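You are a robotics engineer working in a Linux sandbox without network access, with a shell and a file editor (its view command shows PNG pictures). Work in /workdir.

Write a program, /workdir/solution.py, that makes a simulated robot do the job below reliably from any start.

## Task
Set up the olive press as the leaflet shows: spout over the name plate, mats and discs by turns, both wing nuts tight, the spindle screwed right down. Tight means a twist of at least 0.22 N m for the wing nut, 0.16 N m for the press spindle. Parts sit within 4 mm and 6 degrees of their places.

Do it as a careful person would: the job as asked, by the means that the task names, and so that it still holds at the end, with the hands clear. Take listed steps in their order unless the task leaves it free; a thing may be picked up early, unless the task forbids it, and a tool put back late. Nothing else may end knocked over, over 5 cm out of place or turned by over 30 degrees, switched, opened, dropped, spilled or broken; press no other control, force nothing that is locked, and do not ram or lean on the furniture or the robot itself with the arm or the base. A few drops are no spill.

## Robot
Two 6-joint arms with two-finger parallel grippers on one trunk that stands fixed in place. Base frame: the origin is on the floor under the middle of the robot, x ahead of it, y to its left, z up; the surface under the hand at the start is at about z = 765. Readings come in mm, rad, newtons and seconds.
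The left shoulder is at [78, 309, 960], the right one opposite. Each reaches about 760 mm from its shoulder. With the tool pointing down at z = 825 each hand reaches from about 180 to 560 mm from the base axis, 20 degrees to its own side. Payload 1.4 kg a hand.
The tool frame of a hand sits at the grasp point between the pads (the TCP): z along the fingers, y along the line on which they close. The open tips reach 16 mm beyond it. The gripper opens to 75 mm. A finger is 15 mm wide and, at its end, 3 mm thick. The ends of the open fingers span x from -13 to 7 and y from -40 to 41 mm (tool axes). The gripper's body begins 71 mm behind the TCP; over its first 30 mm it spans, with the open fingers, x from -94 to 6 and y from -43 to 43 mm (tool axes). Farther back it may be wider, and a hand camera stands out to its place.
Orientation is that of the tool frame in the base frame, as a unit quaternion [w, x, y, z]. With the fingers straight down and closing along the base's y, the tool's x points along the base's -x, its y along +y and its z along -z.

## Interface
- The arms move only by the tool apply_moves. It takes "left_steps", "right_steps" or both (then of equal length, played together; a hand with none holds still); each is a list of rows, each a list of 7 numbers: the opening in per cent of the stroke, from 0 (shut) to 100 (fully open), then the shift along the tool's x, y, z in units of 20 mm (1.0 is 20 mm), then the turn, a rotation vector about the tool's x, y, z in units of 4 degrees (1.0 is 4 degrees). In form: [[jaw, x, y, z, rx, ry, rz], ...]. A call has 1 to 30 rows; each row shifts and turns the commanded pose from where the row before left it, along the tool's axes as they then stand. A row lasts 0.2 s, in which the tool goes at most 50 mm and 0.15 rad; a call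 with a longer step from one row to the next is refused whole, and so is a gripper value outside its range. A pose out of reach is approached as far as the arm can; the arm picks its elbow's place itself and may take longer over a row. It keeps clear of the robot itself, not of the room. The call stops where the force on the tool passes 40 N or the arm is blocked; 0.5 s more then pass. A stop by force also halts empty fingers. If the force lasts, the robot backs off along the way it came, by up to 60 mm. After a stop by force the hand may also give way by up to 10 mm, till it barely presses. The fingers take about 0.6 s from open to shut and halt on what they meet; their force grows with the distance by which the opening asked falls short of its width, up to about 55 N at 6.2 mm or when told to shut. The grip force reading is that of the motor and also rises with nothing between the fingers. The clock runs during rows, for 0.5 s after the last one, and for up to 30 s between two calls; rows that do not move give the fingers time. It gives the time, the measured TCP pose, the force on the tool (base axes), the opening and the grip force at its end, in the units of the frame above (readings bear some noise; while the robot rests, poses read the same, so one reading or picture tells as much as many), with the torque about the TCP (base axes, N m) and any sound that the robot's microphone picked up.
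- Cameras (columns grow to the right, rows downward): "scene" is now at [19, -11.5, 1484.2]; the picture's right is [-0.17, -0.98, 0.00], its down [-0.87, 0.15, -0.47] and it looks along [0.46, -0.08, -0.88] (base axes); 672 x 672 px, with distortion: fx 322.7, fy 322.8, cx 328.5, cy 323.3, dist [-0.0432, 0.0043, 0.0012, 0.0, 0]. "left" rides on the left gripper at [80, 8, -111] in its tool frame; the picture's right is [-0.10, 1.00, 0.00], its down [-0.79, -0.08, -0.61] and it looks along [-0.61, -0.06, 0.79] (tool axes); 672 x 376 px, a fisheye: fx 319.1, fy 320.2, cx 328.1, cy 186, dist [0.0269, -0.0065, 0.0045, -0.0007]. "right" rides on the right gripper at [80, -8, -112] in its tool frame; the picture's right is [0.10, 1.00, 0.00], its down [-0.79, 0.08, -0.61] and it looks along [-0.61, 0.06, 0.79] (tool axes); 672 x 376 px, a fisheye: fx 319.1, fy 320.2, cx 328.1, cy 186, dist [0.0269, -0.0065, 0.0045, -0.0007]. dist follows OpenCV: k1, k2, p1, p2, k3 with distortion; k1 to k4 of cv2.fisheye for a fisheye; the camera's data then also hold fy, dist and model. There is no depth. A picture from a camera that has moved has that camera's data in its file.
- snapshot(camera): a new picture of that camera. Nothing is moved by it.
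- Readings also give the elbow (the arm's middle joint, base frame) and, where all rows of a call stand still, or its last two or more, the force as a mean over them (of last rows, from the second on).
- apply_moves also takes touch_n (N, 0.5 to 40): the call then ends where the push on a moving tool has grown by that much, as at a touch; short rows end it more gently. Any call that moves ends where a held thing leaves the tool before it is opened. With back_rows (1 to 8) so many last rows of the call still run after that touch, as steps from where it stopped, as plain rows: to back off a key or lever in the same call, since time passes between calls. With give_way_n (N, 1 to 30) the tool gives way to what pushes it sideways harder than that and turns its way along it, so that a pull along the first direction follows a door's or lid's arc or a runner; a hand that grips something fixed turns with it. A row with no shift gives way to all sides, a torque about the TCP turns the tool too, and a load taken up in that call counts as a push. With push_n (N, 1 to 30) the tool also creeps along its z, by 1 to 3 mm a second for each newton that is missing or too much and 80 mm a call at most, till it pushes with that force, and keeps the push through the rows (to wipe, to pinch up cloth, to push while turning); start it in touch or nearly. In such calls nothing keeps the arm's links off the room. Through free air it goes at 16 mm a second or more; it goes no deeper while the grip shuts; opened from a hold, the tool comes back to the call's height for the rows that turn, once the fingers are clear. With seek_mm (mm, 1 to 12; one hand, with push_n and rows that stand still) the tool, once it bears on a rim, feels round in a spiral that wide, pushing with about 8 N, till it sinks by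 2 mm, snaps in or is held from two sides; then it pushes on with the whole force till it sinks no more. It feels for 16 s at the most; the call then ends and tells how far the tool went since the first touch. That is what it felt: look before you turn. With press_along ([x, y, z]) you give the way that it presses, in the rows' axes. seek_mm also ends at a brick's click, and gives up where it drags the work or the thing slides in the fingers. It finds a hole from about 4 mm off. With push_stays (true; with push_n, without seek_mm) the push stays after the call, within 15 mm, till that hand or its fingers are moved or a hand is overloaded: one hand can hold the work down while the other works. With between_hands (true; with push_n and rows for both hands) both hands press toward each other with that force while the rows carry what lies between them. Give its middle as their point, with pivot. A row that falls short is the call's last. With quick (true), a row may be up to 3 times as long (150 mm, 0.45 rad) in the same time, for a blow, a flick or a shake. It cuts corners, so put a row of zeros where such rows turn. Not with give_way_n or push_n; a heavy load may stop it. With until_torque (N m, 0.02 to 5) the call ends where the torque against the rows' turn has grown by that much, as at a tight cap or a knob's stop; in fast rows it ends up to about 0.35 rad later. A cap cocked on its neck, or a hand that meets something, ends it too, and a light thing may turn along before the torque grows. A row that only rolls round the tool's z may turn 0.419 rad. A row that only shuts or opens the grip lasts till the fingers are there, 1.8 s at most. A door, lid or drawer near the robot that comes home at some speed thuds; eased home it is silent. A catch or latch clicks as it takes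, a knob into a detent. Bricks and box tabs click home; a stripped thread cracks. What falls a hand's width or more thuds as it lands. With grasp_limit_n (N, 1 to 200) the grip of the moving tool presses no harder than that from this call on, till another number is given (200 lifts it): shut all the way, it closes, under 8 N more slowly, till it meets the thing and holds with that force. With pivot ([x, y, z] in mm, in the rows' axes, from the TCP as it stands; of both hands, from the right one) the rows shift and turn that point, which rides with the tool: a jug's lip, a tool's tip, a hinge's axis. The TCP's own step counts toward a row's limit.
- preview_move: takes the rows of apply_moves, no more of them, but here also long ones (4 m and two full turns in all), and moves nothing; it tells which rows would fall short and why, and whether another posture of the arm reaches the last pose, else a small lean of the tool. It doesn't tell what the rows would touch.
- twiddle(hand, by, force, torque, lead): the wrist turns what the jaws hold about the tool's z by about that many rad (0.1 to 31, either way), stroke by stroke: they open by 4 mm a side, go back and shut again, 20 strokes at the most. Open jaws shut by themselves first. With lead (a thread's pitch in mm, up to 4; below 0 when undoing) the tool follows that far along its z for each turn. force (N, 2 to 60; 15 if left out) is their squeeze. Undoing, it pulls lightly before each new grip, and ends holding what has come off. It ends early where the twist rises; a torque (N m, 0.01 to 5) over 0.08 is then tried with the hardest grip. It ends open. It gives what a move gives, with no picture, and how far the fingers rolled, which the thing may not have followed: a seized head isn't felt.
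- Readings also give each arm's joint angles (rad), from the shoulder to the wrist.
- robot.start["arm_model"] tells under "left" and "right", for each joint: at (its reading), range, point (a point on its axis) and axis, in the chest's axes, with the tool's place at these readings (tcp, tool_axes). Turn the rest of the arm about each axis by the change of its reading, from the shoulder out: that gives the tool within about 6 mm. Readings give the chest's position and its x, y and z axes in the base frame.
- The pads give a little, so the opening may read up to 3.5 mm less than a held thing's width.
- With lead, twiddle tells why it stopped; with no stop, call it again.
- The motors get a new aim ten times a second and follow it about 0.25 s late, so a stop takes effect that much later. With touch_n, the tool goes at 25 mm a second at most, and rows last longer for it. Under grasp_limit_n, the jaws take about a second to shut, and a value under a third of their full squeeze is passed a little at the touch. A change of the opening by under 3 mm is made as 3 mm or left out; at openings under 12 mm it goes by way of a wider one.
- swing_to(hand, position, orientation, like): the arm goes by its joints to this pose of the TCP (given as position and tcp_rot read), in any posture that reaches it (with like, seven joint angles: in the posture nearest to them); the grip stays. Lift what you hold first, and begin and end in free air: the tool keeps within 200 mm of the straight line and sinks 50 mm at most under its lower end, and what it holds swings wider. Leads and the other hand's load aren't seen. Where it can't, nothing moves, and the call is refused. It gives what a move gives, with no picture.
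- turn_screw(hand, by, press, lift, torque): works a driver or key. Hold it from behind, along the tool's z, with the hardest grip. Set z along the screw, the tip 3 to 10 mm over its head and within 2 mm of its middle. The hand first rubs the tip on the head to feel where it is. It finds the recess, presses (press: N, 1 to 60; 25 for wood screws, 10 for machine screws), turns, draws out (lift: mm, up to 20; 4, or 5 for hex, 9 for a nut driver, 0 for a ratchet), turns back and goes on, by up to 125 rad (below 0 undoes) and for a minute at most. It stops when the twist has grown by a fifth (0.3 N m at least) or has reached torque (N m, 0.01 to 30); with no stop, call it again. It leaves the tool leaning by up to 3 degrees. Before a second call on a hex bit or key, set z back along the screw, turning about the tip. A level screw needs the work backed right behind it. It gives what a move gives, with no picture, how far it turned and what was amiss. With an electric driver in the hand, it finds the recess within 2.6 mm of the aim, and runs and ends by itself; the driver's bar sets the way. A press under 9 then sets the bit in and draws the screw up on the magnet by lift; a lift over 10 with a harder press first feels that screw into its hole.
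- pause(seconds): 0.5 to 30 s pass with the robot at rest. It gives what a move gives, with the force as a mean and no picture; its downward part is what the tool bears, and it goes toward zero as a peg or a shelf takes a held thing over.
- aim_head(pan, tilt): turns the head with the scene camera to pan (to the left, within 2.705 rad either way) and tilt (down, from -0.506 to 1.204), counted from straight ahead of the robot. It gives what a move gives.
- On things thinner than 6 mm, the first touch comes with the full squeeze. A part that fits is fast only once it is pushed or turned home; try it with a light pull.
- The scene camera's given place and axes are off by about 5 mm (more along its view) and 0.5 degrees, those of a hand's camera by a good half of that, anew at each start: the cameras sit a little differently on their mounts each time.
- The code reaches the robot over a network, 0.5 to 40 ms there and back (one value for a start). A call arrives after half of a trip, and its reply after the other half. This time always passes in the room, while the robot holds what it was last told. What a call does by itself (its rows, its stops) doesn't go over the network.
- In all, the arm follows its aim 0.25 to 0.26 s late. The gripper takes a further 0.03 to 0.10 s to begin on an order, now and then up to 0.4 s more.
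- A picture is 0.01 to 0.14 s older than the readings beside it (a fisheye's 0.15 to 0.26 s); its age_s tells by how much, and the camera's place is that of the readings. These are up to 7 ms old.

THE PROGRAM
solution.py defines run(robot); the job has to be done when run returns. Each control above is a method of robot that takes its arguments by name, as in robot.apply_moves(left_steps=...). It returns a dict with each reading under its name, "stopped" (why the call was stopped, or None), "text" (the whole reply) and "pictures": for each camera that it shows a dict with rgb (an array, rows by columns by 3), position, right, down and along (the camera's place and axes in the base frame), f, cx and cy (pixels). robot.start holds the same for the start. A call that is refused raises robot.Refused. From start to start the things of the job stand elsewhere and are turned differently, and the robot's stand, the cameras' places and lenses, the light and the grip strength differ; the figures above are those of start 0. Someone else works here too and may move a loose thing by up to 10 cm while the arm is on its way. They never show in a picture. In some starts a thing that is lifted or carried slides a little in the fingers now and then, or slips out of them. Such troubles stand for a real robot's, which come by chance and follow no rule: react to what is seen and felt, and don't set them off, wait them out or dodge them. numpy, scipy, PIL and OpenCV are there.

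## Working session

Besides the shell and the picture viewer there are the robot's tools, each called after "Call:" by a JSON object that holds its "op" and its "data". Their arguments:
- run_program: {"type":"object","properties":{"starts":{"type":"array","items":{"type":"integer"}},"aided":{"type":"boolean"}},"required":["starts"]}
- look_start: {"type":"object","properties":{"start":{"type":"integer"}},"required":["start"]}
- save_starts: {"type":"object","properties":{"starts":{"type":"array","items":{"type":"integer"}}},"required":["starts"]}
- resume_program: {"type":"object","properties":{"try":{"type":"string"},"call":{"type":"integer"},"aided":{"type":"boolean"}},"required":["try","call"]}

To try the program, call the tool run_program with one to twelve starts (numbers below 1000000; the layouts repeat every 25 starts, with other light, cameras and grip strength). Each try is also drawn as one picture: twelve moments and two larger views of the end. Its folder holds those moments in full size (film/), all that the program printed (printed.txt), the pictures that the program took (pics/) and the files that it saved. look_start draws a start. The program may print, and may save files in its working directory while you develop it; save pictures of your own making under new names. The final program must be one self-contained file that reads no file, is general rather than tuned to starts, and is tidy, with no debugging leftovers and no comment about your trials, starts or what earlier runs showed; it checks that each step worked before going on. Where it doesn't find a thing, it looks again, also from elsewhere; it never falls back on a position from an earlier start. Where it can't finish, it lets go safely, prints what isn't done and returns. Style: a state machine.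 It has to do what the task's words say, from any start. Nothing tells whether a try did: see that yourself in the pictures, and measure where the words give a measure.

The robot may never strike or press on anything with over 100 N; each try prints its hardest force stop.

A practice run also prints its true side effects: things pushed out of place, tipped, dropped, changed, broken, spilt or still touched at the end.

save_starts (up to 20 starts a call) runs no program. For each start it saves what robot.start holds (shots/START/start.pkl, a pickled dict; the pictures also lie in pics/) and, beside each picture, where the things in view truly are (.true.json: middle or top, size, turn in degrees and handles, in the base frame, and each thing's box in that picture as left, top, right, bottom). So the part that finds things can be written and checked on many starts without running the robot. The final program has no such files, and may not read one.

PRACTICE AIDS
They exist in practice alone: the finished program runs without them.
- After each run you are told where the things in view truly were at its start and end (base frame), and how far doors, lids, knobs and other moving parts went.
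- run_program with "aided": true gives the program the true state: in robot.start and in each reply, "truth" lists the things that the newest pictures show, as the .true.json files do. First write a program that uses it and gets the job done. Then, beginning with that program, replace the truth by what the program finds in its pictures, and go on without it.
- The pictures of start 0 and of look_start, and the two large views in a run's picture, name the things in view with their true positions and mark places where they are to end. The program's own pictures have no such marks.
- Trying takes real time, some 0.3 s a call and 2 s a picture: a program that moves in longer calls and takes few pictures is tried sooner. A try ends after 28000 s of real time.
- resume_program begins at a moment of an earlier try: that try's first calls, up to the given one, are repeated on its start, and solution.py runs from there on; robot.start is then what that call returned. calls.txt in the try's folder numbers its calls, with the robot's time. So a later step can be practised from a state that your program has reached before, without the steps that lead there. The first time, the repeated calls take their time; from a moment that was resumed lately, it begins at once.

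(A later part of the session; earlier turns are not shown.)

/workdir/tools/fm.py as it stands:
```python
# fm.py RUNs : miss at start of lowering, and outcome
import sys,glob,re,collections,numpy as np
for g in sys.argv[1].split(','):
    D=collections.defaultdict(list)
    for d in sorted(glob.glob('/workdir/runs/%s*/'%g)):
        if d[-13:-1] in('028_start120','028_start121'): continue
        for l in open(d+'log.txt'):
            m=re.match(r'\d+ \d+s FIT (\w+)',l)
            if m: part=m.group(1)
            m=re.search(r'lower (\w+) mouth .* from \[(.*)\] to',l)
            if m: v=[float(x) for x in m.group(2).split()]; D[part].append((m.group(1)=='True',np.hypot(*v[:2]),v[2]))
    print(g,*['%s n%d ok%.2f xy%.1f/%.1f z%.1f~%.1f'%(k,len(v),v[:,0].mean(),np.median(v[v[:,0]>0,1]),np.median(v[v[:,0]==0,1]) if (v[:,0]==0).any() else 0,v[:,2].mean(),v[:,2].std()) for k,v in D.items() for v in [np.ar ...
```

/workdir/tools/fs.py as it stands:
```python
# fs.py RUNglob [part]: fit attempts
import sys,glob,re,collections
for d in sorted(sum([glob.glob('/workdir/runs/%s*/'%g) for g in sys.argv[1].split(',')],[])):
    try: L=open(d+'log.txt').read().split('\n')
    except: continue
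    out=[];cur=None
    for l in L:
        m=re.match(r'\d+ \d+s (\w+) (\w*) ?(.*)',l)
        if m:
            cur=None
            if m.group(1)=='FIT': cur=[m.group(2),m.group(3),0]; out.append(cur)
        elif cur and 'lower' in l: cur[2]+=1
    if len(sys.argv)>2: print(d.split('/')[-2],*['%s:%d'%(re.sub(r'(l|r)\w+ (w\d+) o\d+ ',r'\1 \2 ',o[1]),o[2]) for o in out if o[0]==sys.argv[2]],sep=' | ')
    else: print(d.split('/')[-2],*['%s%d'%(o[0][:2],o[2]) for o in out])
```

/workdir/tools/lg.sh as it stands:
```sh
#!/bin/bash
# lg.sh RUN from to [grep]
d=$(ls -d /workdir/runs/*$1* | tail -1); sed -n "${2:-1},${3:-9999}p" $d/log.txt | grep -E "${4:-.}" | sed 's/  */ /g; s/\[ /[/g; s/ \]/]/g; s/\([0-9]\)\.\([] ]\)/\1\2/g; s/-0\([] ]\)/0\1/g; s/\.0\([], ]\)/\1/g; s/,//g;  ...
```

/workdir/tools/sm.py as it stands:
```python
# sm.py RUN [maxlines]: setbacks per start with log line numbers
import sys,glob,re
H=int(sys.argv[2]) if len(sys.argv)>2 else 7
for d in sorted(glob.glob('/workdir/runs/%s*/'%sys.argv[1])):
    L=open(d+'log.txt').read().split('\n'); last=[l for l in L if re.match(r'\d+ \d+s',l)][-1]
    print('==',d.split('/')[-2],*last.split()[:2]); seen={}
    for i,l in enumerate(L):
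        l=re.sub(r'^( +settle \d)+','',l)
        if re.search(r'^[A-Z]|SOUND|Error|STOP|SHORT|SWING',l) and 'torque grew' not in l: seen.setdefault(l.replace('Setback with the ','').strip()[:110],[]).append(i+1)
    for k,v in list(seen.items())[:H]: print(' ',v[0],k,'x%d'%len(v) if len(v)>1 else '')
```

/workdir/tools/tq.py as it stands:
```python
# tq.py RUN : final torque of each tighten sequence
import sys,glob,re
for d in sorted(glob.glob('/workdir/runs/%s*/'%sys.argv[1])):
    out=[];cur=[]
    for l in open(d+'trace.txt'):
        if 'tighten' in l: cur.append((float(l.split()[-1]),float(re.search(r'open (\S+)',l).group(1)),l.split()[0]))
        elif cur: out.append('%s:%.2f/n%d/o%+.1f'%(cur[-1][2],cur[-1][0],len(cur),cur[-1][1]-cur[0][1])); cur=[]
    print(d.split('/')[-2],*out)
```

Call:
{"op": "run_program", "data": {"starts": [131,135,138,146,149,125,129,137,144,145]}}

```text
start 131: the program ran to its end; ended at 2708 s after 1168 calls; force stops 0; side effects: none; picture: runs/035_start131/film.png
truly, at the start (base frame, mm): olive press base middle [511.0, -60.0, 846.0], turned -90.0 degrees; oil pan middle [332.0, 228.0, 783.0], turned -20.0 degrees; centre pin middle [330.0, 122.0, 809.0], turned -90.0 degrees; steel disc middle [520.0, 128.0, 787.0], turned -90.0 degrees; filled olive mat middle [420.0, 127.0, 791.0], turned -90.0 degrees; steel disc middle [430.0, 227.0, 787.0], turned -90.0 degrees; filled olive mat middle [525.0, 228.0, 791.0], turned -90.0 degrees; filled olive mat middle [426.0, -238.0, 791.0], turned -91.0 degrees; cross beam middle [330.0, -306.0, 791.0], turned -91.0 degrees; pressing block middle [632.0, -361.0, 778.0], turned -59.0 degrees; wing nut middle [443.0, -323.0, 784.0], turned 30.0 degrees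; wing nut middle [422.0, -412.0, 784.0], turned 166.0 degrees; press spindle middle [577.0, -231.0, 786.0], turned -59.0 degrees; press part tray middle [430.0, -308.0, 780.0], turned -91.0 degrees; press part tray middle [425.0, 192.0, 778.0], turned -90.0 degrees; wire napkin holder middle [630.0, 545.0, 811.0], turned 166.0 degrees
truly, at the end (base frame, mm): olive press base middle [511.0, -60.0, 846.0], turned -90.0 degrees; oil pan middle [496.0, -60.0, 807.0], turned -90.0 degrees; steel disc middle [511.0, -60.0, 844.0], turned -119.0 degrees; filled olive mat middle [511.0, -61.0, 835.0], turned -128.0 degrees; steel disc middle [511.0, -59.0, 826.0], turned -130.0 degrees; filled olive mat middle [511.0, -61.0, 853.0], turned -91.0 degrees; filled olive mat middle [511.0, -60.0, 817.0], turned -22.0 degrees; cross beam middle [511.0, -61.0, 907.0], turned -91.0 degrees; pressing block middle [510.0, -59.0, 873.0], turned -98.0 degrees; wing nut middle [511.0, 15.0, 928.0], turned 29.0 degrees; wing nut middle [511.0, -135.0, 928.0], turned -52.0 degrees; press spindle middle [511.0, -61.0, 918.0], turned 134.0 degrees; olive press leaflet middle [721.0, -65.0, 898.0], turned -91.0 degrees; press part tray middle [430.0, -308.0, 780.0], turned -91.0 degrees; press part tray middle [425.0, 192.0, 778.0], turned -90.0 degrees

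start 135: the program ran to its end; ended at 2929 s after 1292 calls; force stops 0; side effects: none; picture: runs/035_start135/film.png
truly, at the start (base frame, mm): olive press base middle [511.0, -60.0, 846.0], turned -90.0 degrees; oil pan middle [336.0, 235.0, 783.0], turned -24.0 degrees; centre pin middle [327.0, 129.0, 809.0], turned -94.0 degrees; steel disc middle [517.0, 122.0, 787.0], turned -94.0 degrees; filled olive mat middle [417.0, 128.0, 791.0], turned -94.0 degrees; steel disc middle [434.0, 227.0, 787.0], turned -94.0 degrees; filled olive mat middle [529.0, 221.0, 791.0], turned -94.0 degrees; filled olive mat middle [426.0, -238.0, 791.0], turned -91.0 degrees; cross beam middle [340.0, -330.0, 791.0], turned -81.0 degrees; pressing block middle [529.0, -357.0, 786.0], turned -91.0 degrees; wing nut middle [415.0, -316.0, 784.0], turned -21.0 degrees; wing nut middle [419.0, -397.0, 784.0], turned -126.0 degrees; press spindle middle [531.0, -250.0, 803.0], turned -81.0 degrees; press part tray middle [430.0, -308.0, 780.0], turned -91.0 degrees; press part tray middle [427.0, 193.0, 778.0], turned -94.0 degrees; wire napkin holder middle [630.0, 545.0, 811.0], turned 166.0 degrees
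truly, at the end (base frame, mm): olive press base middle [511.0, -60.0, 846.0], turned -90.0 degrees; oil pan middle [497.0, -60.0, 807.0], turned -90.0 degrees; steel disc middle [511.0, -60.0, 826.0], turned -114.0 degrees; filled olive mat middle [511.0, -60.0, 835.0], turned -86.0 degrees; steel disc middle [512.0, -58.0, 844.0], turned 155.0 degrees; filled olive mat middle [512.0, -60.0, 853.0], turned 166.0 degrees; filled olive mat middle [512.0, -59.0, 817.0], turned -152.0 degrees; cross beam middle [510.0, -59.0, 907.0], turned 90.0 degrees; pressing block middle [511.0, -59.0, 873.0], turned -2.0 degrees; wing nut middle [511.0, 15.0, 928.0], turned 23.0 degrees; wing nut middle [511.0, -135.0, 928.0], turned -123.0 degrees; press spindle middle [510.0, -59.0, 918.0], turned -110.0 degrees; press part tray middle [430.0, -308.0, 780.0], turned -91.0 degrees; press part tray middle [427.0, 193.0, 778.0], turned -94.0 degrees; wire napkin holder middle [630.0, 545.0, 811.0], turned 166.0 degrees; white napkin middle [630.0, 545.0, 778.0], its own corners [[723.0, 600.0, 777.0], [717.0, 602.0, 778.0], [718.0, 597.0, 779.0], [718.0, 595.0, 780.0]], 27% lying open

start 138: the program ran to its end; ended at 2948 s after 1275 calls; force stops 0; side effects: none; picture: runs/035_start138/film.png
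truly, at the start (base frame, mm): olive press base middle [511.0, -60.0, 846.0], turned -90.0 degrees; oil pan middle [335.0, 239.0, 783.0], turned -19.0 degrees; centre pin middle [336.0, 133.0, 809.0], turned -89.0 degrees; steel disc middle [525.0, 142.0, 787.0], turned -89.0 degrees; filled olive mat middle [425.0, 140.0, 791.0], turned -89.0 degrees; steel disc middle [433.0, 240.0, 787.0], turned -89.0 degrees; filled olive mat middle [528.0, 242.0, 791.0], turned -89.0 degrees; filled olive mat middle [426.0, -238.0, 791.0], turned -91.0 degrees; cross beam middle [290.0, -352.0, 788.0], turned 93.0 degrees; pressing block middle [546.0, -322.0, 786.0], turned -163.0 degrees; wing nut middle [437.0, -316.0, 784.0], turned 144.0 degrees; wing nut middle [369.0, -331.0, 784.0], turned 143.0 degrees; press spindle middle [557.0, -225.0, 803.0], turned 25.0 degrees; press part tray middle [430.0, -308.0, 780.0], turned -91.0 degrees; press part tray middle [429.0, 205.0, 778.0], turned -89.0 degrees; wire napkin holder middle [630.0, 545.0, 811.0], turned 166.0 degrees
truly, at the end (base frame, mm): olive press base middle [511.0, -60.0, 846.0], turned -90.0 degrees; oil pan middle [496.0, -60.0, 807.0], turned -90.0 degrees; steel disc middle [512.0, -60.0, 844.0], turned -168.0 degrees; filled olive mat middle [512.0, -60.0, 835.0], turned 171.0 degrees; steel disc middle [512.0, -60.0, 826.0], turned -165.0 degrees; filled olive mat middle [511.0, -59.0, 853.0], turned -86.0 degrees; filled olive mat middle [512.0, -59.0, 817.0], turned -152.0 degrees; cross beam middle [511.0, -59.0, 907.0], turned -90.0 degrees; pressing block middle [512.0, -60.0, 873.0], turned -92.0 degrees; wing nut middle [511.0, -135.0, 928.0], turned -122.0 degrees; wing nut middle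 [511.0, 15.0, 928.0], turned -161.0 degrees; press spindle middle [511.0, -59.0, 918.0], turned 62.0 degrees; press part tray middle [430.0, -308.0, 780.0], turned -91.0 degrees; press part tray middle [429.0, 206.0, 778.0], turned -89.0 degrees; wire napkin holder middle [630.0, 545.0, 811.0], turned 166.0 degrees; white napkin middle [630.0, 545.0, 778.0], its own corners [[723.0, 600.0, 777.0], [717.0, 602.0, 778.0], [718.0, 597.0, 779.0], [718.0, 595.0, 780.0]], 27% lying open

start 146: the program ran to its end; ended at 2952 s after 1270 calls; force stops 0; side effects: none; picture: runs/035_start146/film.png
truly, at the start (base frame, mm): olive press base middle [511.0, -60.0, 846.0], turned -90.0 degrees; oil pan middle [326.0, 273.0, 783.0], turned -158.0 degrees; centre pin middle [331.0, 129.0, 809.0], turned -92.0 degrees; steel disc middle [521.0, 128.0, 787.0], turned -92.0 degrees; filled olive mat middle [421.0, 131.0, 791.0], turned -92.0 degrees; steel disc middle [434.0, 231.0, 787.0], turned -92.0 degrees; filled olive mat middle [529.0, 228.0, 791.0], turned -92.0 degrees; filled olive mat middle [426.0, -238.0, 791.0], turned -91.0 degrees; cross beam middle [297.0, -358.0, 790.0], turned 64.0 degrees; pressing block middle [535.0, -347.0, 786.0], turned 68.0 degrees; wing nut middle [413.0, -302.0, 784.0], turned 29.0 degrees; wing nut middle [446.0, -386.0, 784.0], turned 43.0 degrees; press spindle middle [570.0, -219.0, 786.0], turned -64.0 degrees; press part tray middle [430.0, -308.0, 780.0], turned -91.0 degrees; press part tray middle [428.0, 196.0, 778.0], turned -92.0 degrees; wire napkin holder middle [630.0, 545.0, 811.0], turned 166.0 degrees
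truly, at the end (base frame, mm): olive press base middle [512.0, -60.0, 846.0], turned -90.0 degrees; oil pan middle [497.0, -60.0, 807.0], turned -90.0 degrees; steel disc middle [512.0, -59.0, 844.0], turned -116.0 degrees; filled olive mat middle [511.0, -61.0, 835.0], turned -132.0 degrees; steel disc middle [512.0, -59.0, 826.0], turned -154.0 degrees; filled olive mat middle [511.0, -60.0, 853.0], turned -63.0 degrees; filled olive mat middle [511.0, -61.0, 817.0], turned -84.0 degrees; cross beam middle [512.0, -59.0, 907.0], turned 89.0 degrees; pressing block middle [512.0, -59.0, 873.0], turned 166.0 degrees; wing nut middle [511.0, -135.0, 928.0], turned -20.0 degrees; wing nut middle [512.0, 15.0, 928.0], turned 76.0 degrees; press spindle middle [512.0, -59.0, 918.0], turned 97.0 degrees; press part tray middle [430.0, -308.0, 780.0], turned -91.0 degrees; press part tray middle [428.0, 196.0, 778.0], turned -92.0 degrees; wire napkin holder middle [630.0, 545.0, 811.0], turned 166.0 degrees; white napkin middle [630.0, 545.0, 778.0], its own corners [[723.0, 600.0, 777.0], [717.0, 602.0, 778.0], [718.0, 597.0, 779.0], [718.0, 595.0, 780.0]], 27% lying open

start 149: the program ran to its end; ended at 2834 s after 1222 calls; force stops 0; side effects: none; picture: runs/035_start149/film.png
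truly, at the start (base frame, mm): olive press base middle [511.0, -60.0, 846.0], turned -90.0 degrees; oil pan middle [333.0, 230.0, 783.0], turned -19.0 degrees; centre pin middle [333.0, 123.0, 809.0], turned -89.0 degrees; steel disc middle [523.0, 132.0, 787.0], turned -89.0 degrees; filled olive mat middle [423.0, 130.0, 791.0], turned -89.0 degrees; steel disc middle [431.0, 230.0, 787.0], turned -89.0 degrees; filled olive mat middle [526.0, 232.0, 791.0], turned -89.0 degrees; filled olive mat middle [426.0, -238.0, 791.0], turned -91.0 degrees; cross beam middle [299.0, -332.0, 790.0], turned -76.0 degrees; pressing block middle [529.0, -357.0, 786.0], turned -91.0 degrees; wing nut middle [419.0, -343.0, 784.0], turned -168.0 degrees; wing nut middle [440.0, -411.0, 784.0], turned -24.0 degrees; press spindle middle [532.0, -225.0, 803.0], turned -28.0 degrees; press part tray middle [430.0, -308.0, 780.0], turned -91.0 degrees; press part tray middle [427.0, 195.0, 778.0], turned -89.0 degrees; wire napkin holder middle [630.0, 545.0, 811.0], turned 166.0 degrees
truly, at the end (base frame, mm): olive press base middle [511.0, -60.0, 846.0], turned -90.0 degrees; oil pan middle [496.0, -61.0, 807.0], turned -89.0 degrees; steel disc middle [511.0, -59.0, 844.0], turned -103.0 degrees; filled olive mat middle [511.0, -60.0, 835.0], turned -121.0 degrees; steel disc middle [511.0, -60.0, 826.0], turned -128.0 degrees; filled olive mat middle [510.0, -61.0, 853.0], turned 150.0 degrees; filled olive mat middle [510.0, -60.0, 817.0], turned -61.0 degrees; cross beam middle [511.0, -60.0, 907.0], turned 90.0 degrees; pressing block middle [511.0, -60.0, 873.0], turned 29.0 degrees; wing nut middle [511.0, 15.0, 928.0], turned -110.0 degrees; wing nut middle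 [511.0, -135.0, 928.0], turned 59.0 degrees; press spindle middle [511.0, -60.0, 918.0], turned 49.0 degrees; press part tray middle [430.0, -308.0, 780.0], turned -91.0 degrees; press part tray middle [427.0, 195.0, 778.0], turned -89.0 degrees; wire napkin holder middle [630.0, 545.0, 811.0], turned 166.0 degrees; white napkin middle [630.0, 545.0, 778.0], its own corners [[723.0, 600.0, 777.0], [717.0, 602.0, 778.0], [718.0, 597.0, 779.0], [718.0, 595.0, 780.0]], 27% lying open

start 125: the program ran to its end; ended at 2847 s after 1224 calls; force stops 0; side effects: none; picture: runs/035_start125/film.png
truly, at the start (base frame, mm): olive press base middle [511.0, -60.0, 846.0], turned -90.0 degrees; oil pan middle [345.0, 235.0, 783.0], turned -18.0 degrees; centre pin middle [346.0, 129.0, 809.0], turned -88.0 degrees; steel disc middle [536.0, 140.0, 787.0], turned -88.0 degrees; filled olive mat middle [436.0, 136.0, 791.0], turned -88.0 degrees; steel disc middle [443.0, 237.0, 787.0], turned -88.0 degrees; filled olive mat middle [538.0, 240.0, 791.0], turned -88.0 degrees; filled olive mat middle [426.0, -238.0, 791.0], turned -91.0 degrees; cross beam middle [330.0, -306.0, 791.0], turned -91.0 degrees; pressing block middle [529.0, -357.0, 786.0], turned -91.0 degrees; wing nut middle [415.0, -316.0, 784.0], turned -21.0 degrees; wing nut middle [392.0, -364.0, 784.0], turned 168.0 degrees; press spindle middle [571.0, -277.0, 786.0], turned -128.0 degrees; press part tray middle [430.0, -308.0, 780.0], turned -91.0 degrees; press part tray middle [439.0, 202.0, 778.0], turned -88.0 degrees; wire napkin holder middle [630.0, 545.0, 811.0], turned 166.0 degrees
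truly, at the end (base frame, mm): olive press base middle [511.0, -60.0, 846.0], turned -90.0 degrees; oil pan middle [497.0, -60.0, 807.0], turned -90.0 degrees; steel disc middle [511.0, -59.0, 844.0], turned -119.0 degrees; filled olive mat middle [511.0, -60.0, 835.0], turned -120.0 degrees; steel disc middle [511.0, -61.0, 826.0], turned -164.0 degrees; filled olive mat middle [511.0, -60.0, 853.0], turned -153.0 degrees; filled olive mat middle [511.0, -60.0, 817.0], turned -12.0 degrees; cross beam middle [511.0, -60.0, 907.0], turned -90.0 degrees; pressing block middle [510.0, -59.0, 873.0], turned -41.0 degrees; wing nut middle [511.0, 15.0, 928.0], turned 26.0 degrees; wing nut middle [511.0, -135.0, 928.0], turned -171.0 degrees; press spindle middle [511.0, -60.0, 918.0], turned 170.0 degrees; press part tray middle [430.0, -308.0, 780.0], turned -91.0 degrees; press part tray middle [439.0, 202.0, 778.0], turned -88.0 degrees; wire napkin holder middle [630.0, 545.0, 811.0], turned 166.0 degrees; white napkin middle [630.0, 545.0, 778.0], its own corners [[723.0, 600.0, 777.0], [717.0, 602.0, 778.0], [718.0, 597.0, 779.0], [718.0, 595.0, 780.0]], 27% lying open

start 129: the program ran to its end; ended at 2849 s after 1235 calls; force stops 0; side effects: none; picture: runs/035_start129/film.png
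truly, at the start (base frame, mm): olive press base middle [511.0, -60.0, 846.0], turned -90.0 degrees; oil pan middle [347.0, 224.0, 783.0], turned -20.0 degrees; centre pin middle [345.0, 118.0, 809.0], turned -90.0 degrees; steel disc middle [535.0, 124.0, 787.0], turned -90.0 degrees; filled olive mat middle [435.0, 124.0, 791.0], turned -90.0 degrees; steel disc middle [445.0, 224.0, 787.0], turned -90.0 degrees; filled olive mat middle [540.0, 224.0, 791.0], turned -90.0 degrees; filled olive mat middle [426.0, -238.0, 791.0], turned -91.0 degrees; cross beam middle [330.0, -306.0, 791.0], turned -91.0 degrees; pressing block middle [529.0, -357.0, 786.0], turned -91.0 degrees; wing nut middle [445.0, -375.0, 784.0], turned 144.0 degrees; wing nut middle [395.0, -408.0, 785.0], turned 77.0 degrees; press spindle middle [564.0, -261.0, 785.0], turned -5.0 degrees; press part tray middle [430.0, -308.0, 780.0], turned -91.0 degrees; press part tray middle [440.0, 189.0, 778.0], turned -90.0 degrees; wire napkin holder middle [630.0, 545.0, 811.0], turned 166.0 degrees
truly, at the end (base frame, mm): olive press base middle [511.0, -60.0, 846.0], turned -90.0 degrees; oil pan middle [497.0, -61.0, 807.0], turned -88.0 degrees; steel disc middle [511.0, -61.0, 826.0], turned -109.0 degrees; filled olive mat middle [511.0, -61.0, 835.0], turned -166.0 degrees; steel disc middle [511.0, -61.0, 844.0], turned -152.0 degrees; filled olive mat middle [512.0, -61.0, 853.0], turned 178.0 degrees; filled olive mat middle [510.0, -60.0, 817.0], turned -31.0 degrees; cross beam middle [511.0, -61.0, 907.0], turned -90.0 degrees; pressing block middle [511.0, -60.0, 873.0], turned 40.0 degrees; wing nut middle [511.0, -135.0, 928.0], turned 172.0 degrees; wing nut middle [511.0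, 15.0, 928.0], turned -149.0 degrees; press spindle middle [511.0, -61.0, 918.0], turned 130.0 degrees; press part tray middle [430.0, -308.0, 780.0], turned -91.0 degrees; press part tray middle [440.0, 189.0, 778.0], turned -90.0 degrees; wire napkin holder middle [630.0, 545.0, 811.0], turned 166.0 degrees; white napkin middle [630.0, 545.0, 778.0], its own corners [[723.0, 600.0, 777.0], [717.0, 602.0, 778.0], [718.0, 597.0, 779.0], [718.0, 595.0, 780.0]], 27% lying open

start 137: the program ran to its end; ended at 2898 s after 1236 calls; force stops 0; side effects: none; picture: runs/035_start137/film.png
truly, at the start (base frame, mm): olive press base middle [511.0, -60.0, 846.0], turned -90.0 degrees; oil pan middle [336.0, 237.0, 783.0], turned -18.0 degrees; centre pin middle [338.0, 131.0, 809.0], turned -88.0 degrees; steel disc middle [528.0, 143.0, 787.0], turned -88.0 degrees; filled olive mat middle [428.0, 140.0, 791.0], turned -88.0 degrees; steel disc middle [434.0, 240.0, 787.0], turned -88.0 degrees; filled olive mat middle [529.0, 243.0, 791.0], turned -88.0 degrees; filled olive mat middle [426.0, -238.0, 791.0], turned -91.0 degrees; cross beam middle [262.0, -371.0, 782.0], turned -88.0 degrees; pressing block middle [529.0, -357.0, 786.0], turned -91.0 degrees; wing nut middle [478.0, -301.0, 784.0], turned -170.0 degrees; wing nut middle [378.0, -360.0, 784.0], turned 169.0 degrees; press spindle middle [531.0, -250.0, 803.0], turned -81.0 degrees; press part tray middle [430.0, -308.0, 780.0], turned -91.0 degrees; press part tray middle [430.0, 205.0, 778.0], turned -88.0 degrees; wire napkin holder middle [630.0, 545.0, 811.0], turned 166.0 degrees
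truly, at the end (base frame, mm): olive press base middle [511.0, -60.0, 846.0], turned -90.0 degrees; oil pan middle [497.0, -60.0, 807.0], turned -90.0 degrees; steel disc middle [511.0, -61.0, 826.0], turned -129.0 degrees; filled olive mat middle [510.0, -60.0, 835.0], turned -119.0 degrees; steel disc middle [512.0, -61.0, 844.0], turned 151.0 degrees; filled olive mat middle [511.0, -61.0, 853.0], turned 167.0 degrees; filled olive mat middle [510.0, -61.0, 817.0], turned -126.0 degrees; cross beam middle [510.0, -61.0, 907.0], turned 90.0 degrees; pressing block middle [511.0, -61.0, 873.0], turned -11.0 degrees; wing nut middle [511.0, 15.0, 928.0], turned -156.0 degrees; wing nut middle [511.0, -135.0, 928.0], turned -173.0 degrees; press spindle middle [510.0, -61.0, 918.0], turned -109.0 degrees; press part tray middle [430.0, -308.0, 780.0], turned -91.0 degrees; press part tray middle [430.0, 205.0, 778.0], turned -88.0 degrees; wire napkin holder middle [630.0, 545.0, 811.0], turned 166.0 degrees; white napkin middle [630.0, 545.0, 778.0], its own corners [[723.0, 600.0, 777.0], [717.0, 602.0, 778.0], [718.0, 597.0, 779.0], [718.0, 595.0, 780.0]], 27% lying open

start 144: the program ran to its end; ended at 2877 s after 1219 calls; force stops 0; side effects: none; picture: runs/035_start144/film.png
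truly, at the start (base frame, mm): olive press base middle [511.0, -60.0, 846.0], turned -90.0 degrees; oil pan middle [322.0, 231.0, 783.0], turned -88.0 degrees; centre pin middle [332.0, 131.0, 809.0], turned -95.0 degrees; steel disc middle [522.0, 120.0, 787.0], turned -95.0 degrees; filled olive mat middle [423.0, 129.0, 791.0], turned -95.0 degrees; steel disc middle [441.0, 227.0, 787.0], turned -95.0 degrees; filled olive mat middle [536.0, 219.0, 791.0], turned -95.0 degrees; filled olive mat middle [426.0, -238.0, 791.0], turned -91.0 degrees; cross beam middle [321.0, -240.0, 790.0], turned -101.0 degrees; pressing block middle [613.0, -363.0, 778.0], turned 120.0 degrees; wing nut middle [459.0, -328.0, 784.0], turned -162.0 degrees; wing nut middle [383.0, -385.0, 784.0], turned 89.0 degrees; press spindle middle [531.0, -250.0, 803.0], turned -81.0 degrees; press part tray middle [430.0, -308.0, 780.0], turned -91.0 degrees; press part tray middle [433.0, 193.0, 778.0], turned -95.0 degrees; wire napkin holder middle [630.0, 545.0, 811.0], turned 166.0 degrees
truly, at the end (base frame, mm): olive press base middle [510.0, -61.0, 846.0], turned -90.0 degrees; oil pan middle [495.0, -61.0, 807.0], turned -89.0 degrees; steel disc middle [510.0, -60.0, 826.0], turned -124.0 degrees; filled olive mat middle [510.0, -61.0, 835.0], turned -155.0 degrees; steel disc middle [509.0, -60.0, 844.0], turned 175.0 degrees; filled olive mat middle [510.0, -60.0, 853.0], turned -119.0 degrees; filled olive mat middle [509.0, -60.0, 817.0], turned -165.0 degrees; cross beam middle [509.0, -61.0, 907.0], turned -90.0 degrees; pressing block middle [510.0, -60.0, 873.0], turned -140.0 degrees; wing nut middle [510.0, -136.0, 928.0], turned -131.0 degrees; wing nut middle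 [510.0, 14.0, 928.0], turned -153.0 degrees; press spindle middle [509.0, -61.0, 918.0], turned -110.0 degrees; press part tray middle [430.0, -308.0, 780.0], turned -91.0 degrees; press part tray middle [433.0, 193.0, 778.0], turned -95.0 degrees; wire napkin holder middle [630.0, 545.0, 811.0], turned 166.0 degrees; white napkin middle [630.0, 545.0, 778.0], its own corners [[723.0, 600.0, 777.0], [717.0, 602.0, 778.0], [718.0, 597.0, 779.0], [718.0, 595.0, 780.0]], 27% lying open

start 145: the program ran to its end; ended at 2921 s after 1253 calls; force stops 0; side effects: none; picture: runs/035_start145/film.png
truly, at the start (base frame, mm): olive press base middle [511.0, -60.0, 846.0], turned -90.0 degrees; oil pan middle [344.0, 241.0, 783.0], turned -23.0 degrees; centre pin middle [336.0, 136.0, 809.0], turned -93.0 degrees; steel disc middle [526.0, 129.0, 787.0], turned -93.0 degrees; filled olive mat middle [426.0, 135.0, 791.0], turned -93.0 degrees; steel disc middle [442.0, 234.0, 787.0], turned -93.0 degrees; filled olive mat middle [537.0, 229.0, 791.0], turned -93.0 degrees; filled olive mat middle [426.0, -238.0, 791.0], turned -91.0 degrees; cross beam middle [293.0, -290.0, 787.0], turned -93.0 degrees; pressing block middle [529.0, -357.0, 786.0], turned -91.0 degrees; wing nut middle [494.0, -264.0, 784.0], turned -126.0 degrees; wing nut middle [466.0, -382.0, 784.0], turned -55.0 degrees; press spindle middle [567.0, -201.0, 786.0], turned -55.0 degrees; press part tray middle [430.0, -308.0, 780.0], turned -91.0 degrees; press part tray middle [435.0, 200.0, 778.0], turned -93.0 degrees; wire napkin holder middle [630.0, 545.0, 811.0], turned 166.0 degrees
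truly, at the end (base frame, mm): olive press base middle [511.0, -60.0, 846.0], turned -90.0 degrees; oil pan middle [496.0, -60.0, 807.0], turned -90.0 degrees; steel disc middle [512.0, -60.0, 826.0], turned -105.0 degrees; filled olive mat middle [510.0, -61.0, 835.0], turned -171.0 degrees; steel disc middle [511.0, -61.0, 844.0], turned -143.0 degrees; filled olive mat middle [510.0, -61.0, 853.0], turned -170.0 degrees; filled olive mat middle [511.0, -61.0, 817.0], turned -30.0 degrees; cross beam middle [510.0, -61.0, 907.0], turned -90.0 degrees; pressing block middle [511.0, -60.0, 873.0], turned -52.0 degrees; wing nut middle [511.0, -135.0, 928.0], turned -123.0 degrees; wing nut middle [511.0, 15.0, 928.0], turned 28.0 degrees; press spindle middle [510.0, -61.0, 918.0], turned 140.0 degrees; press part tray middle [430.0, -308.0, 780.0], turned -91.0 degrees; press part tray middle [435.0, 200.0, 778.0], turned -94.0 degrees; wire napkin holder middle [630.0, 545.0, 811.0], turned 166.0 degrees; white napkin middle [630.0, 545.0, 778.0], its own corners [[723.0, 600.0, 777.0], [717.0, 602.0, 778.0], [718.0, 597.0, 779.0], [718.0, 595.0, 780.0]], 27% lying open
```

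```bash
cd /workdir; python tools/sm.py 035 10 | grep -v SWING; python tools/fm.py 035; python tools/fs.py 035; for d in runs/035*; do grep RSS $d/trace.txt | tail -1; done | tr '\n' ' '; echo; python tools/tq.py 035; grep -c SOUND runs/035*/log.txt | tr '\n' ' '; ls runs/035_start145 runs/035_start145/film; cp -r src tmp/src_035
```

```text
== 035_start125 1220 5198s
  484 The press is set up. 
== 035_start129 1231 5123s
  473 The press is set up. 
== 035_start131 1150 4895s
  452 Traceback (most recent call last): 
  463 TypeError: slice indices must be integers or None or have an __index__ method 
== 035_start135 1288 5193s
  33 pan: it sits 0.4 mm and 4.4 degrees off. 
  47 pan: it sits 0.7 mm and 4.2 degrees off. 
  504 The press is set up. 
== 035_start137 1233 5179s
  117 beam: no grip takes it to its seat. 
  475 The press is set up. 
== 035_start138 1271 5421s
  477 The press is set up. 
== 035_start144 1216 5347s
  131 nut: it is not where it was. 
  480 The press is set up. 
== 035_start145 1249 5353s
  483 The press is set up. 
== 035_start146 1267 5482s
  71 mat: something is in the fingers' way. x2
  489 The press is set up. 
== 035_start149 1218 5021s
  458 The press is set up. 
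035
  pan n12 ok1.00 xy1.3/0.0 z3.5~1.1
  pin n10 ok1.00 xy1.4/0.0 z3.4~1.5
  mat n30 ok1.00 xy1.5/0.0 z3.3~1.8
  disc n21 ok0.95 xy1.3/0.1 z3.7~1.4
  block n10 ok1.00 xy1.2/0.0 z3.4~1.0
  beam n17 ok0.59 xy0.7/0.9 z3.0~1.8
  nut n26 ok1.00 xy0.9/0.0 z3.1~2.1
  spindle n10 ok1.00 xy0.8/0.0 z2.6~0.9
035_start125 pa1 pi1 ma1 di1 ma1 di1 ma1 bl1 be2 nu1 nu1 sp1
035_start129 pa1 pi1 ma1 di1 ma1 di1 ma1 bl1 be1 nu1 nu1 sp1
035_start131 pa1 pi1 ma1 di1 ma1 di1 ma1 bl1 be2 nu1 nu1 sp1
035_start135 pa1 pa1 pa1 pi1 ma1 di1 ma1 di1 ma1 bl1 be2 nu1 nu1 sp1
035_start137 pa1 pi1 ma1 di1 ma1 di1 ma1 bl1 be1 nu1 nu1 sp1
035_start138 pa1 pi1 ma1 di1 ma1 di2 ma1 bl1 be4 nu2 nu1 sp1
035_start144 pa1 pi1 ma1 di1 ma1 di1 ma1 bl1 be1 nu1 nu2 sp1
035_start145 pa1 pi1 ma1 di1 ma1 di1 ma1 bl1 be1 nu1 nu2 sp1
035_start146 pa1 pi1 ma1 di1 ma1 di1 ma1 bl1 be2 nu1 nu4 sp1
035_start149 pa1 pi1 ma1 di1 ma1 di1 ma1 bl1 be1 nu1 nu1 sp1
RSS 358 MB RSS 367 MB RSS 364 MB RSS 363 MB RSS 371 MB RSS 368 MB RSS 368 MB RSS 315 MB RSS 339 MB RSS 357 MB 
035_start125 637:0.53/n14/o+0.9 935:0.53/n7/o+0.2 1218:0.44/n16/o-0.2
035_start129 637:0.50/n3/o+0.0 946:0.50/n11/o+0.0 1229:0.46/n8/o+0.0
035_start131 633:0.49/n7/o+0.3 909:0.50/n8/o+0.3 1161:0.27/n6/o+0.0
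035_start135 711:0.89/n9/o+0.3 1011:0.50/n8/o+0.3 1286:0.48/n14/o-0.3
035_start137 668:0.50/n8/o+0.3 955:0.60/n5/o+0.3 1231:0.55/n5/o+0.0
035_start138 700:0.60/n4/o+0.0 995:0.55/n8/o+0.1 1269:0.64/n6/o+0.0
035_start144 635:0.70/n5/o+0.0 946:0.59/n5/o+0.0 1214:0.45/n7/o+0.0
035_start145 634:0.63/n4/o+0.0 952:0.71/n5/o+0.2 1247:0.48/n9/o+0.0
035_start146 661:0.53/n6/o+0.2 1002:0.48/n7/o+0.0 1265:0.63/n7/o+0.0
035_start149 645:0.54/n6/o+0.2 942:0.59/n5/o+0.1 1216:0.53/n8/o+0.0
runs/035_start125/log.txt:0 runs/035_start129/log.txt:0 runs/035_start131/log.txt:0 runs/035_start135/log.txt:0 runs/035_start137/log.txt:0 runs/035_start138/log.txt:0 runs/035_start144/log.txt:0 runs/035_start145/log.txt:0 runs/035_start146/log.txt:0 runs/035_start149/log.txt:0 runs/035_start145:
calls.txt
film
film.png
log.txt
log000.pkl
log060.pkl
log120.pkl
pics
printed.txt
solution.py
states.pkl
trace.txt

runs/035_start145/film:
00_0s.png
01_73s.png
02_162s.png
03_266s.png
04_416s.png
05_637s.png
06_978s.png
07_1208s.png
08_1493s.png
09_1842s.png
10_2516s.png
11_2921s.png
```

View /workdir/runs/035_start145/film.png

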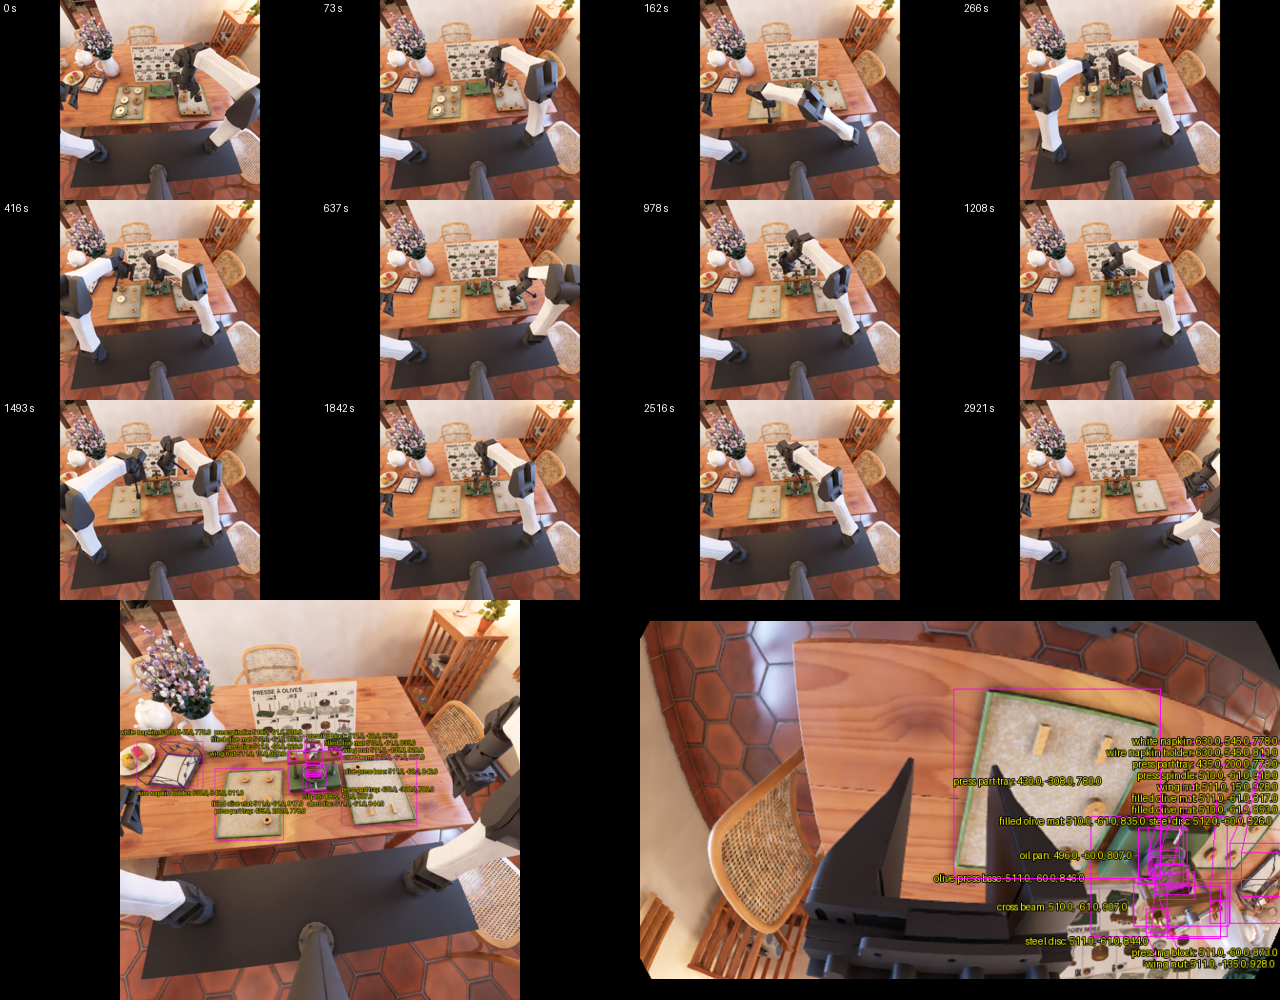

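```bash
cd /workdir && tail -8 runs/035_start131/log.txt | cut -c1-150; W=125 tools/lg.sh 035_start135 24 62; W=125 tools/lg.sh 035_start137 1 125 'beam'; W=125 tools/lg.sh 035_start146 68 80; n=$(grep -n 'FIT nut' runs/035_start146/log.txt | sed -n 2p | cut -d: -f1); W=125 tools/lg.sh 035_start146 $((n-4)) $((n+26))
```

```text
  File "solution.py", line 1822, in run
    state = state()
  File "solution.py", line 2269, in w
    r=f(*a,**k)
  File "solution.py", line 2133, in reach
    if not any(self.look(arm, degrees).confirms(body) for degrees in (24, 88)[self.snug:]):
                                                                     ~~~~~~~~^^^^^^^^^^^^
TypeError: slice indices must be integers or None or have an __index__ method
 [7]l pan 0.62/231 d1.4/4.6 [341.4 245.9 797.1] y69 t0.4 
36 269s CARRY pan 
38 279s FIT pan left w56 o72 p30 h-65
 [8]l pan 0.62/222 d0.6/1 [507 -62.6 814.7] y1 t0.4 
 [9]r pan 0.61/94 d0.3/0.6 [507.1 -62.8 814.5] y1 t0.2 
 settle 4 lower True mouth [0 0 5.6] from [-0.5 -2 5.1] to [1.3 -0.3 3.1]
51 312s INSPECT pan 
 [10]r pan 0.64/144 d3.2/0.7 [509.2 -63.6 797.4] y0 t0.2 
 [11]l pan 0.73/252 d0.4/4 [509.1 -63.3 797.1] y4 t0.1 
Setback with the pan: it sits 0.4 mm and 4.4 degrees off.
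53 317s RECOVER pan 
53 317s PICK pan right w58 o74 p20 h4
 [12]r pan 0.83/262 d0.2/3.8 [509 -63.3 797.3] y0 t0.3 
 closed 59.5 miss [-0.1 0.7 0.1]
 [13]r pan 0.74/243 d1.7/0.4 [508 -62.9 819.9] y1 t0.4 
68 349s CARRY pan 
70 353s FIT pan right w61 o69 p20 h0
 [14]r pan 0.73/243 d0.3/0 [506.6 -63.7 811.4] y0 t0.4 
 [15]l pan 0.63/77 d0.6/0.2 [506.9 -63.6 810.9] y0 t0.2 
 settle 3 lower True mouth [0 0 5.6] from [-0.3 0 4.1] to [1.8 0.2 2.5]
83 385s INSPECT pan 
 [16]l pan 0.65/130 d5.7/4.9 [509.1 -66.9 795.6] y-5 t1.3 
 [17]r pan 0.83/260 d4.0/9 [509.1 -63.3 797.4] y4 t0.2 
Setback with the pan: it sits 0.7 mm and 4.2 degrees off.
85 389s RECOVER pan 
85 390s PICK pan right w58 o66 p30 h64
 [18]r pan 0.82/265 d0.6/4.4 [508.7 -62.9 797.3] y-1 t0 
 closed 54.7 miss [-0.1 -1.9 1.6]
 [19]r pan 0.71/226 d1.3/6.8 [506.5 -63.4 818.3] y-7 t0.9 
97 417s CARRY pan 
99 420s FIT pan right w56 o72 p30 h66
 [20]r pan 0.73/203 d0.3/0.4 [508 -61.6 815.3] y-1 t0.3 
 [21]l pan 0.60/90 d0.0/0.1 [508 -61.6 815.3] y-1 t0.3 
 settle 4 lower True mouth [0 0 5.6] from [-0.2 -1.3 2.9] to [0.4 0.8 0]
112 457s INSPECT pan 
 [22]l pan 0.53/142 d0.4/0.6 [508.8 -62.3 797.3] y0 t0.6 
 [23]r pan 0.82/240 d0.4/0.8 [509.1 -62.6 797.2] y-1 t0.2 
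114 461s PICK pin right w12 o28 p19 h78
 [24]r pin 0.55/41 d0.3/0.2 [325.7 126.4 772.4] y78 t0.8 
 found beam [259.6 -372.7 770.6] y1 t25.5
Setback with the beam: no grip takes it to its seat.
283 963s RECOVER beam 
283 963s LOCATE beam 
289 974s LOCATE beam 
 found beam [263.2 -371.3 772.8] y1 t29.0
289 979s PICK beam right w32 o40 p29 h2
 [55]r beam 0.72/112 d1.2/0.4 [262.5 -370.6 773.4] y-179 t29 
 [29]l disc 0.59/72 d2.0/0.8 [507.6 -62.6 823.7] y-10 t0.9 pin 0.55/47 [0 -0.2]
152 589s PICK mat right w59 o75 p26 h80
 [30]r mat 0.75/157 d0.2/0.4 [418.5 128.7 784.8] y79 t0.8 
Setback with the mat: something is in the fingers' way.
162 616s RECOVER mat 
162 616s PICK mat right w59 o75 p26 h71
 [31]r mat 0.76/155 d1.1/0.2 [417.8 129.5 784.9] y69 t0.8 
Setback with the mat: something is in the fingers' way.
170 630s RECOVER mat 
170 630s PICK mat right w59 o75 p25 h31
 [32]r mat 0.77/157 d0.7/0.1 [418 128.8 785] y29 t0.7 
 closed 58.9 miss [0 -0.3 0.5]
 [33]r mat 0.64/146 d0.5/0.3 [417.1 127.4 804.8] y29 t0.3 
 [95]r nut 0.73/47 d0.3/0.4 [408 -304.3 772.5] y28 t1.5 
 closed 18.6 miss [1.2 -0.1 0.3]
 [96]r nut 0.72/41 d0.7/0.6 [407.6 -304.4 795.2] y29 t2.1 
672 2535s CARRY nut 
674 2546s FIT nut right w20 o36 p20 h42
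 [97]r nut 0.66/42 d2.2/0.3 [505.6 -138.5 937.8] y19 t0.7 
 [98]l nut 0.37/13 d0.4/0.2 [506 -138.6 937.6] y19 t0.5 
 settle 4 lower True mouth [0 0 1] from [0.8 2.8 8.3] to [-0.6 1.1 0.5]
 wind r 60 tz 0.03 open 18.6
 thread False [506 -139.2 935.8] y-40 t0.5
 [99]r nut 0.64/42 d1.2/1.5 [505 -137.4 935.7] y19 t1.1 
 [100]l nut 0.37/10 d0.2/0 [505.2 -137.5 935.8] y19 t1.1 
 settle 4 lower True mouth [0 0 1] from [0.4 -1.4 3.6] to [0.5 -0.7 1.7]
 wind r 60 tz 0.02 open 18.6
 thread False [505.6 -139.5 939.3] y-41 t0.1
 [101]r nut 0.66/41 d1.2/0.4 [506.5 -137.2 934.4] y20 t0.5 
 [102]l nut 0.26/6 d0.1/0 [506.6 -137.3 934.4] y20 t0.5 
 settle 4 lower True mouth [0 -0.5 1] from [1.2 -1.3 6.8] to [0.5 0 1.7]
 wind r 60 tz 0.01 open 18.6
 thread False [504.6 -140.2 936.9] y-40 t0.3
 [103]r nut 0.69/40 d0.7/0.6 [507 -139.7 936.2] y19 t0.9 
 [104]l nut 0.36/5 d0.4/0.1 [507.3 -139.6 936] y20 t0.8 
 settle 3 lower True mouth [0.4 0.6 1] from [-0.2 0.3 3.8] to [1 -0.6 1.9]
 wind r 60 tz -0.04 open 18.9
 thread True [504.3 -135.6 927.7] y-39 t0.5
730 2941s INSPECT nut 
 [105]l nut 0.48/27 d1.4/1 [505.1 -135.1 926.7] y-39 t0.4 
 [106]r nut 0.64/53 d2.9/1.5 [505.9 -137.8 926.9] y-40 t1.2 
 [107]r nut 0.64/62 d1.4/0.8 [507.5 -138.7 925.6] y-39 t0.5 LOW leaflet 0.14/82
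738 2955s SCREW nut right w41 o57 p40 h50
 closed 40.2 miss [-0.6 -0.3 -1.1]
```

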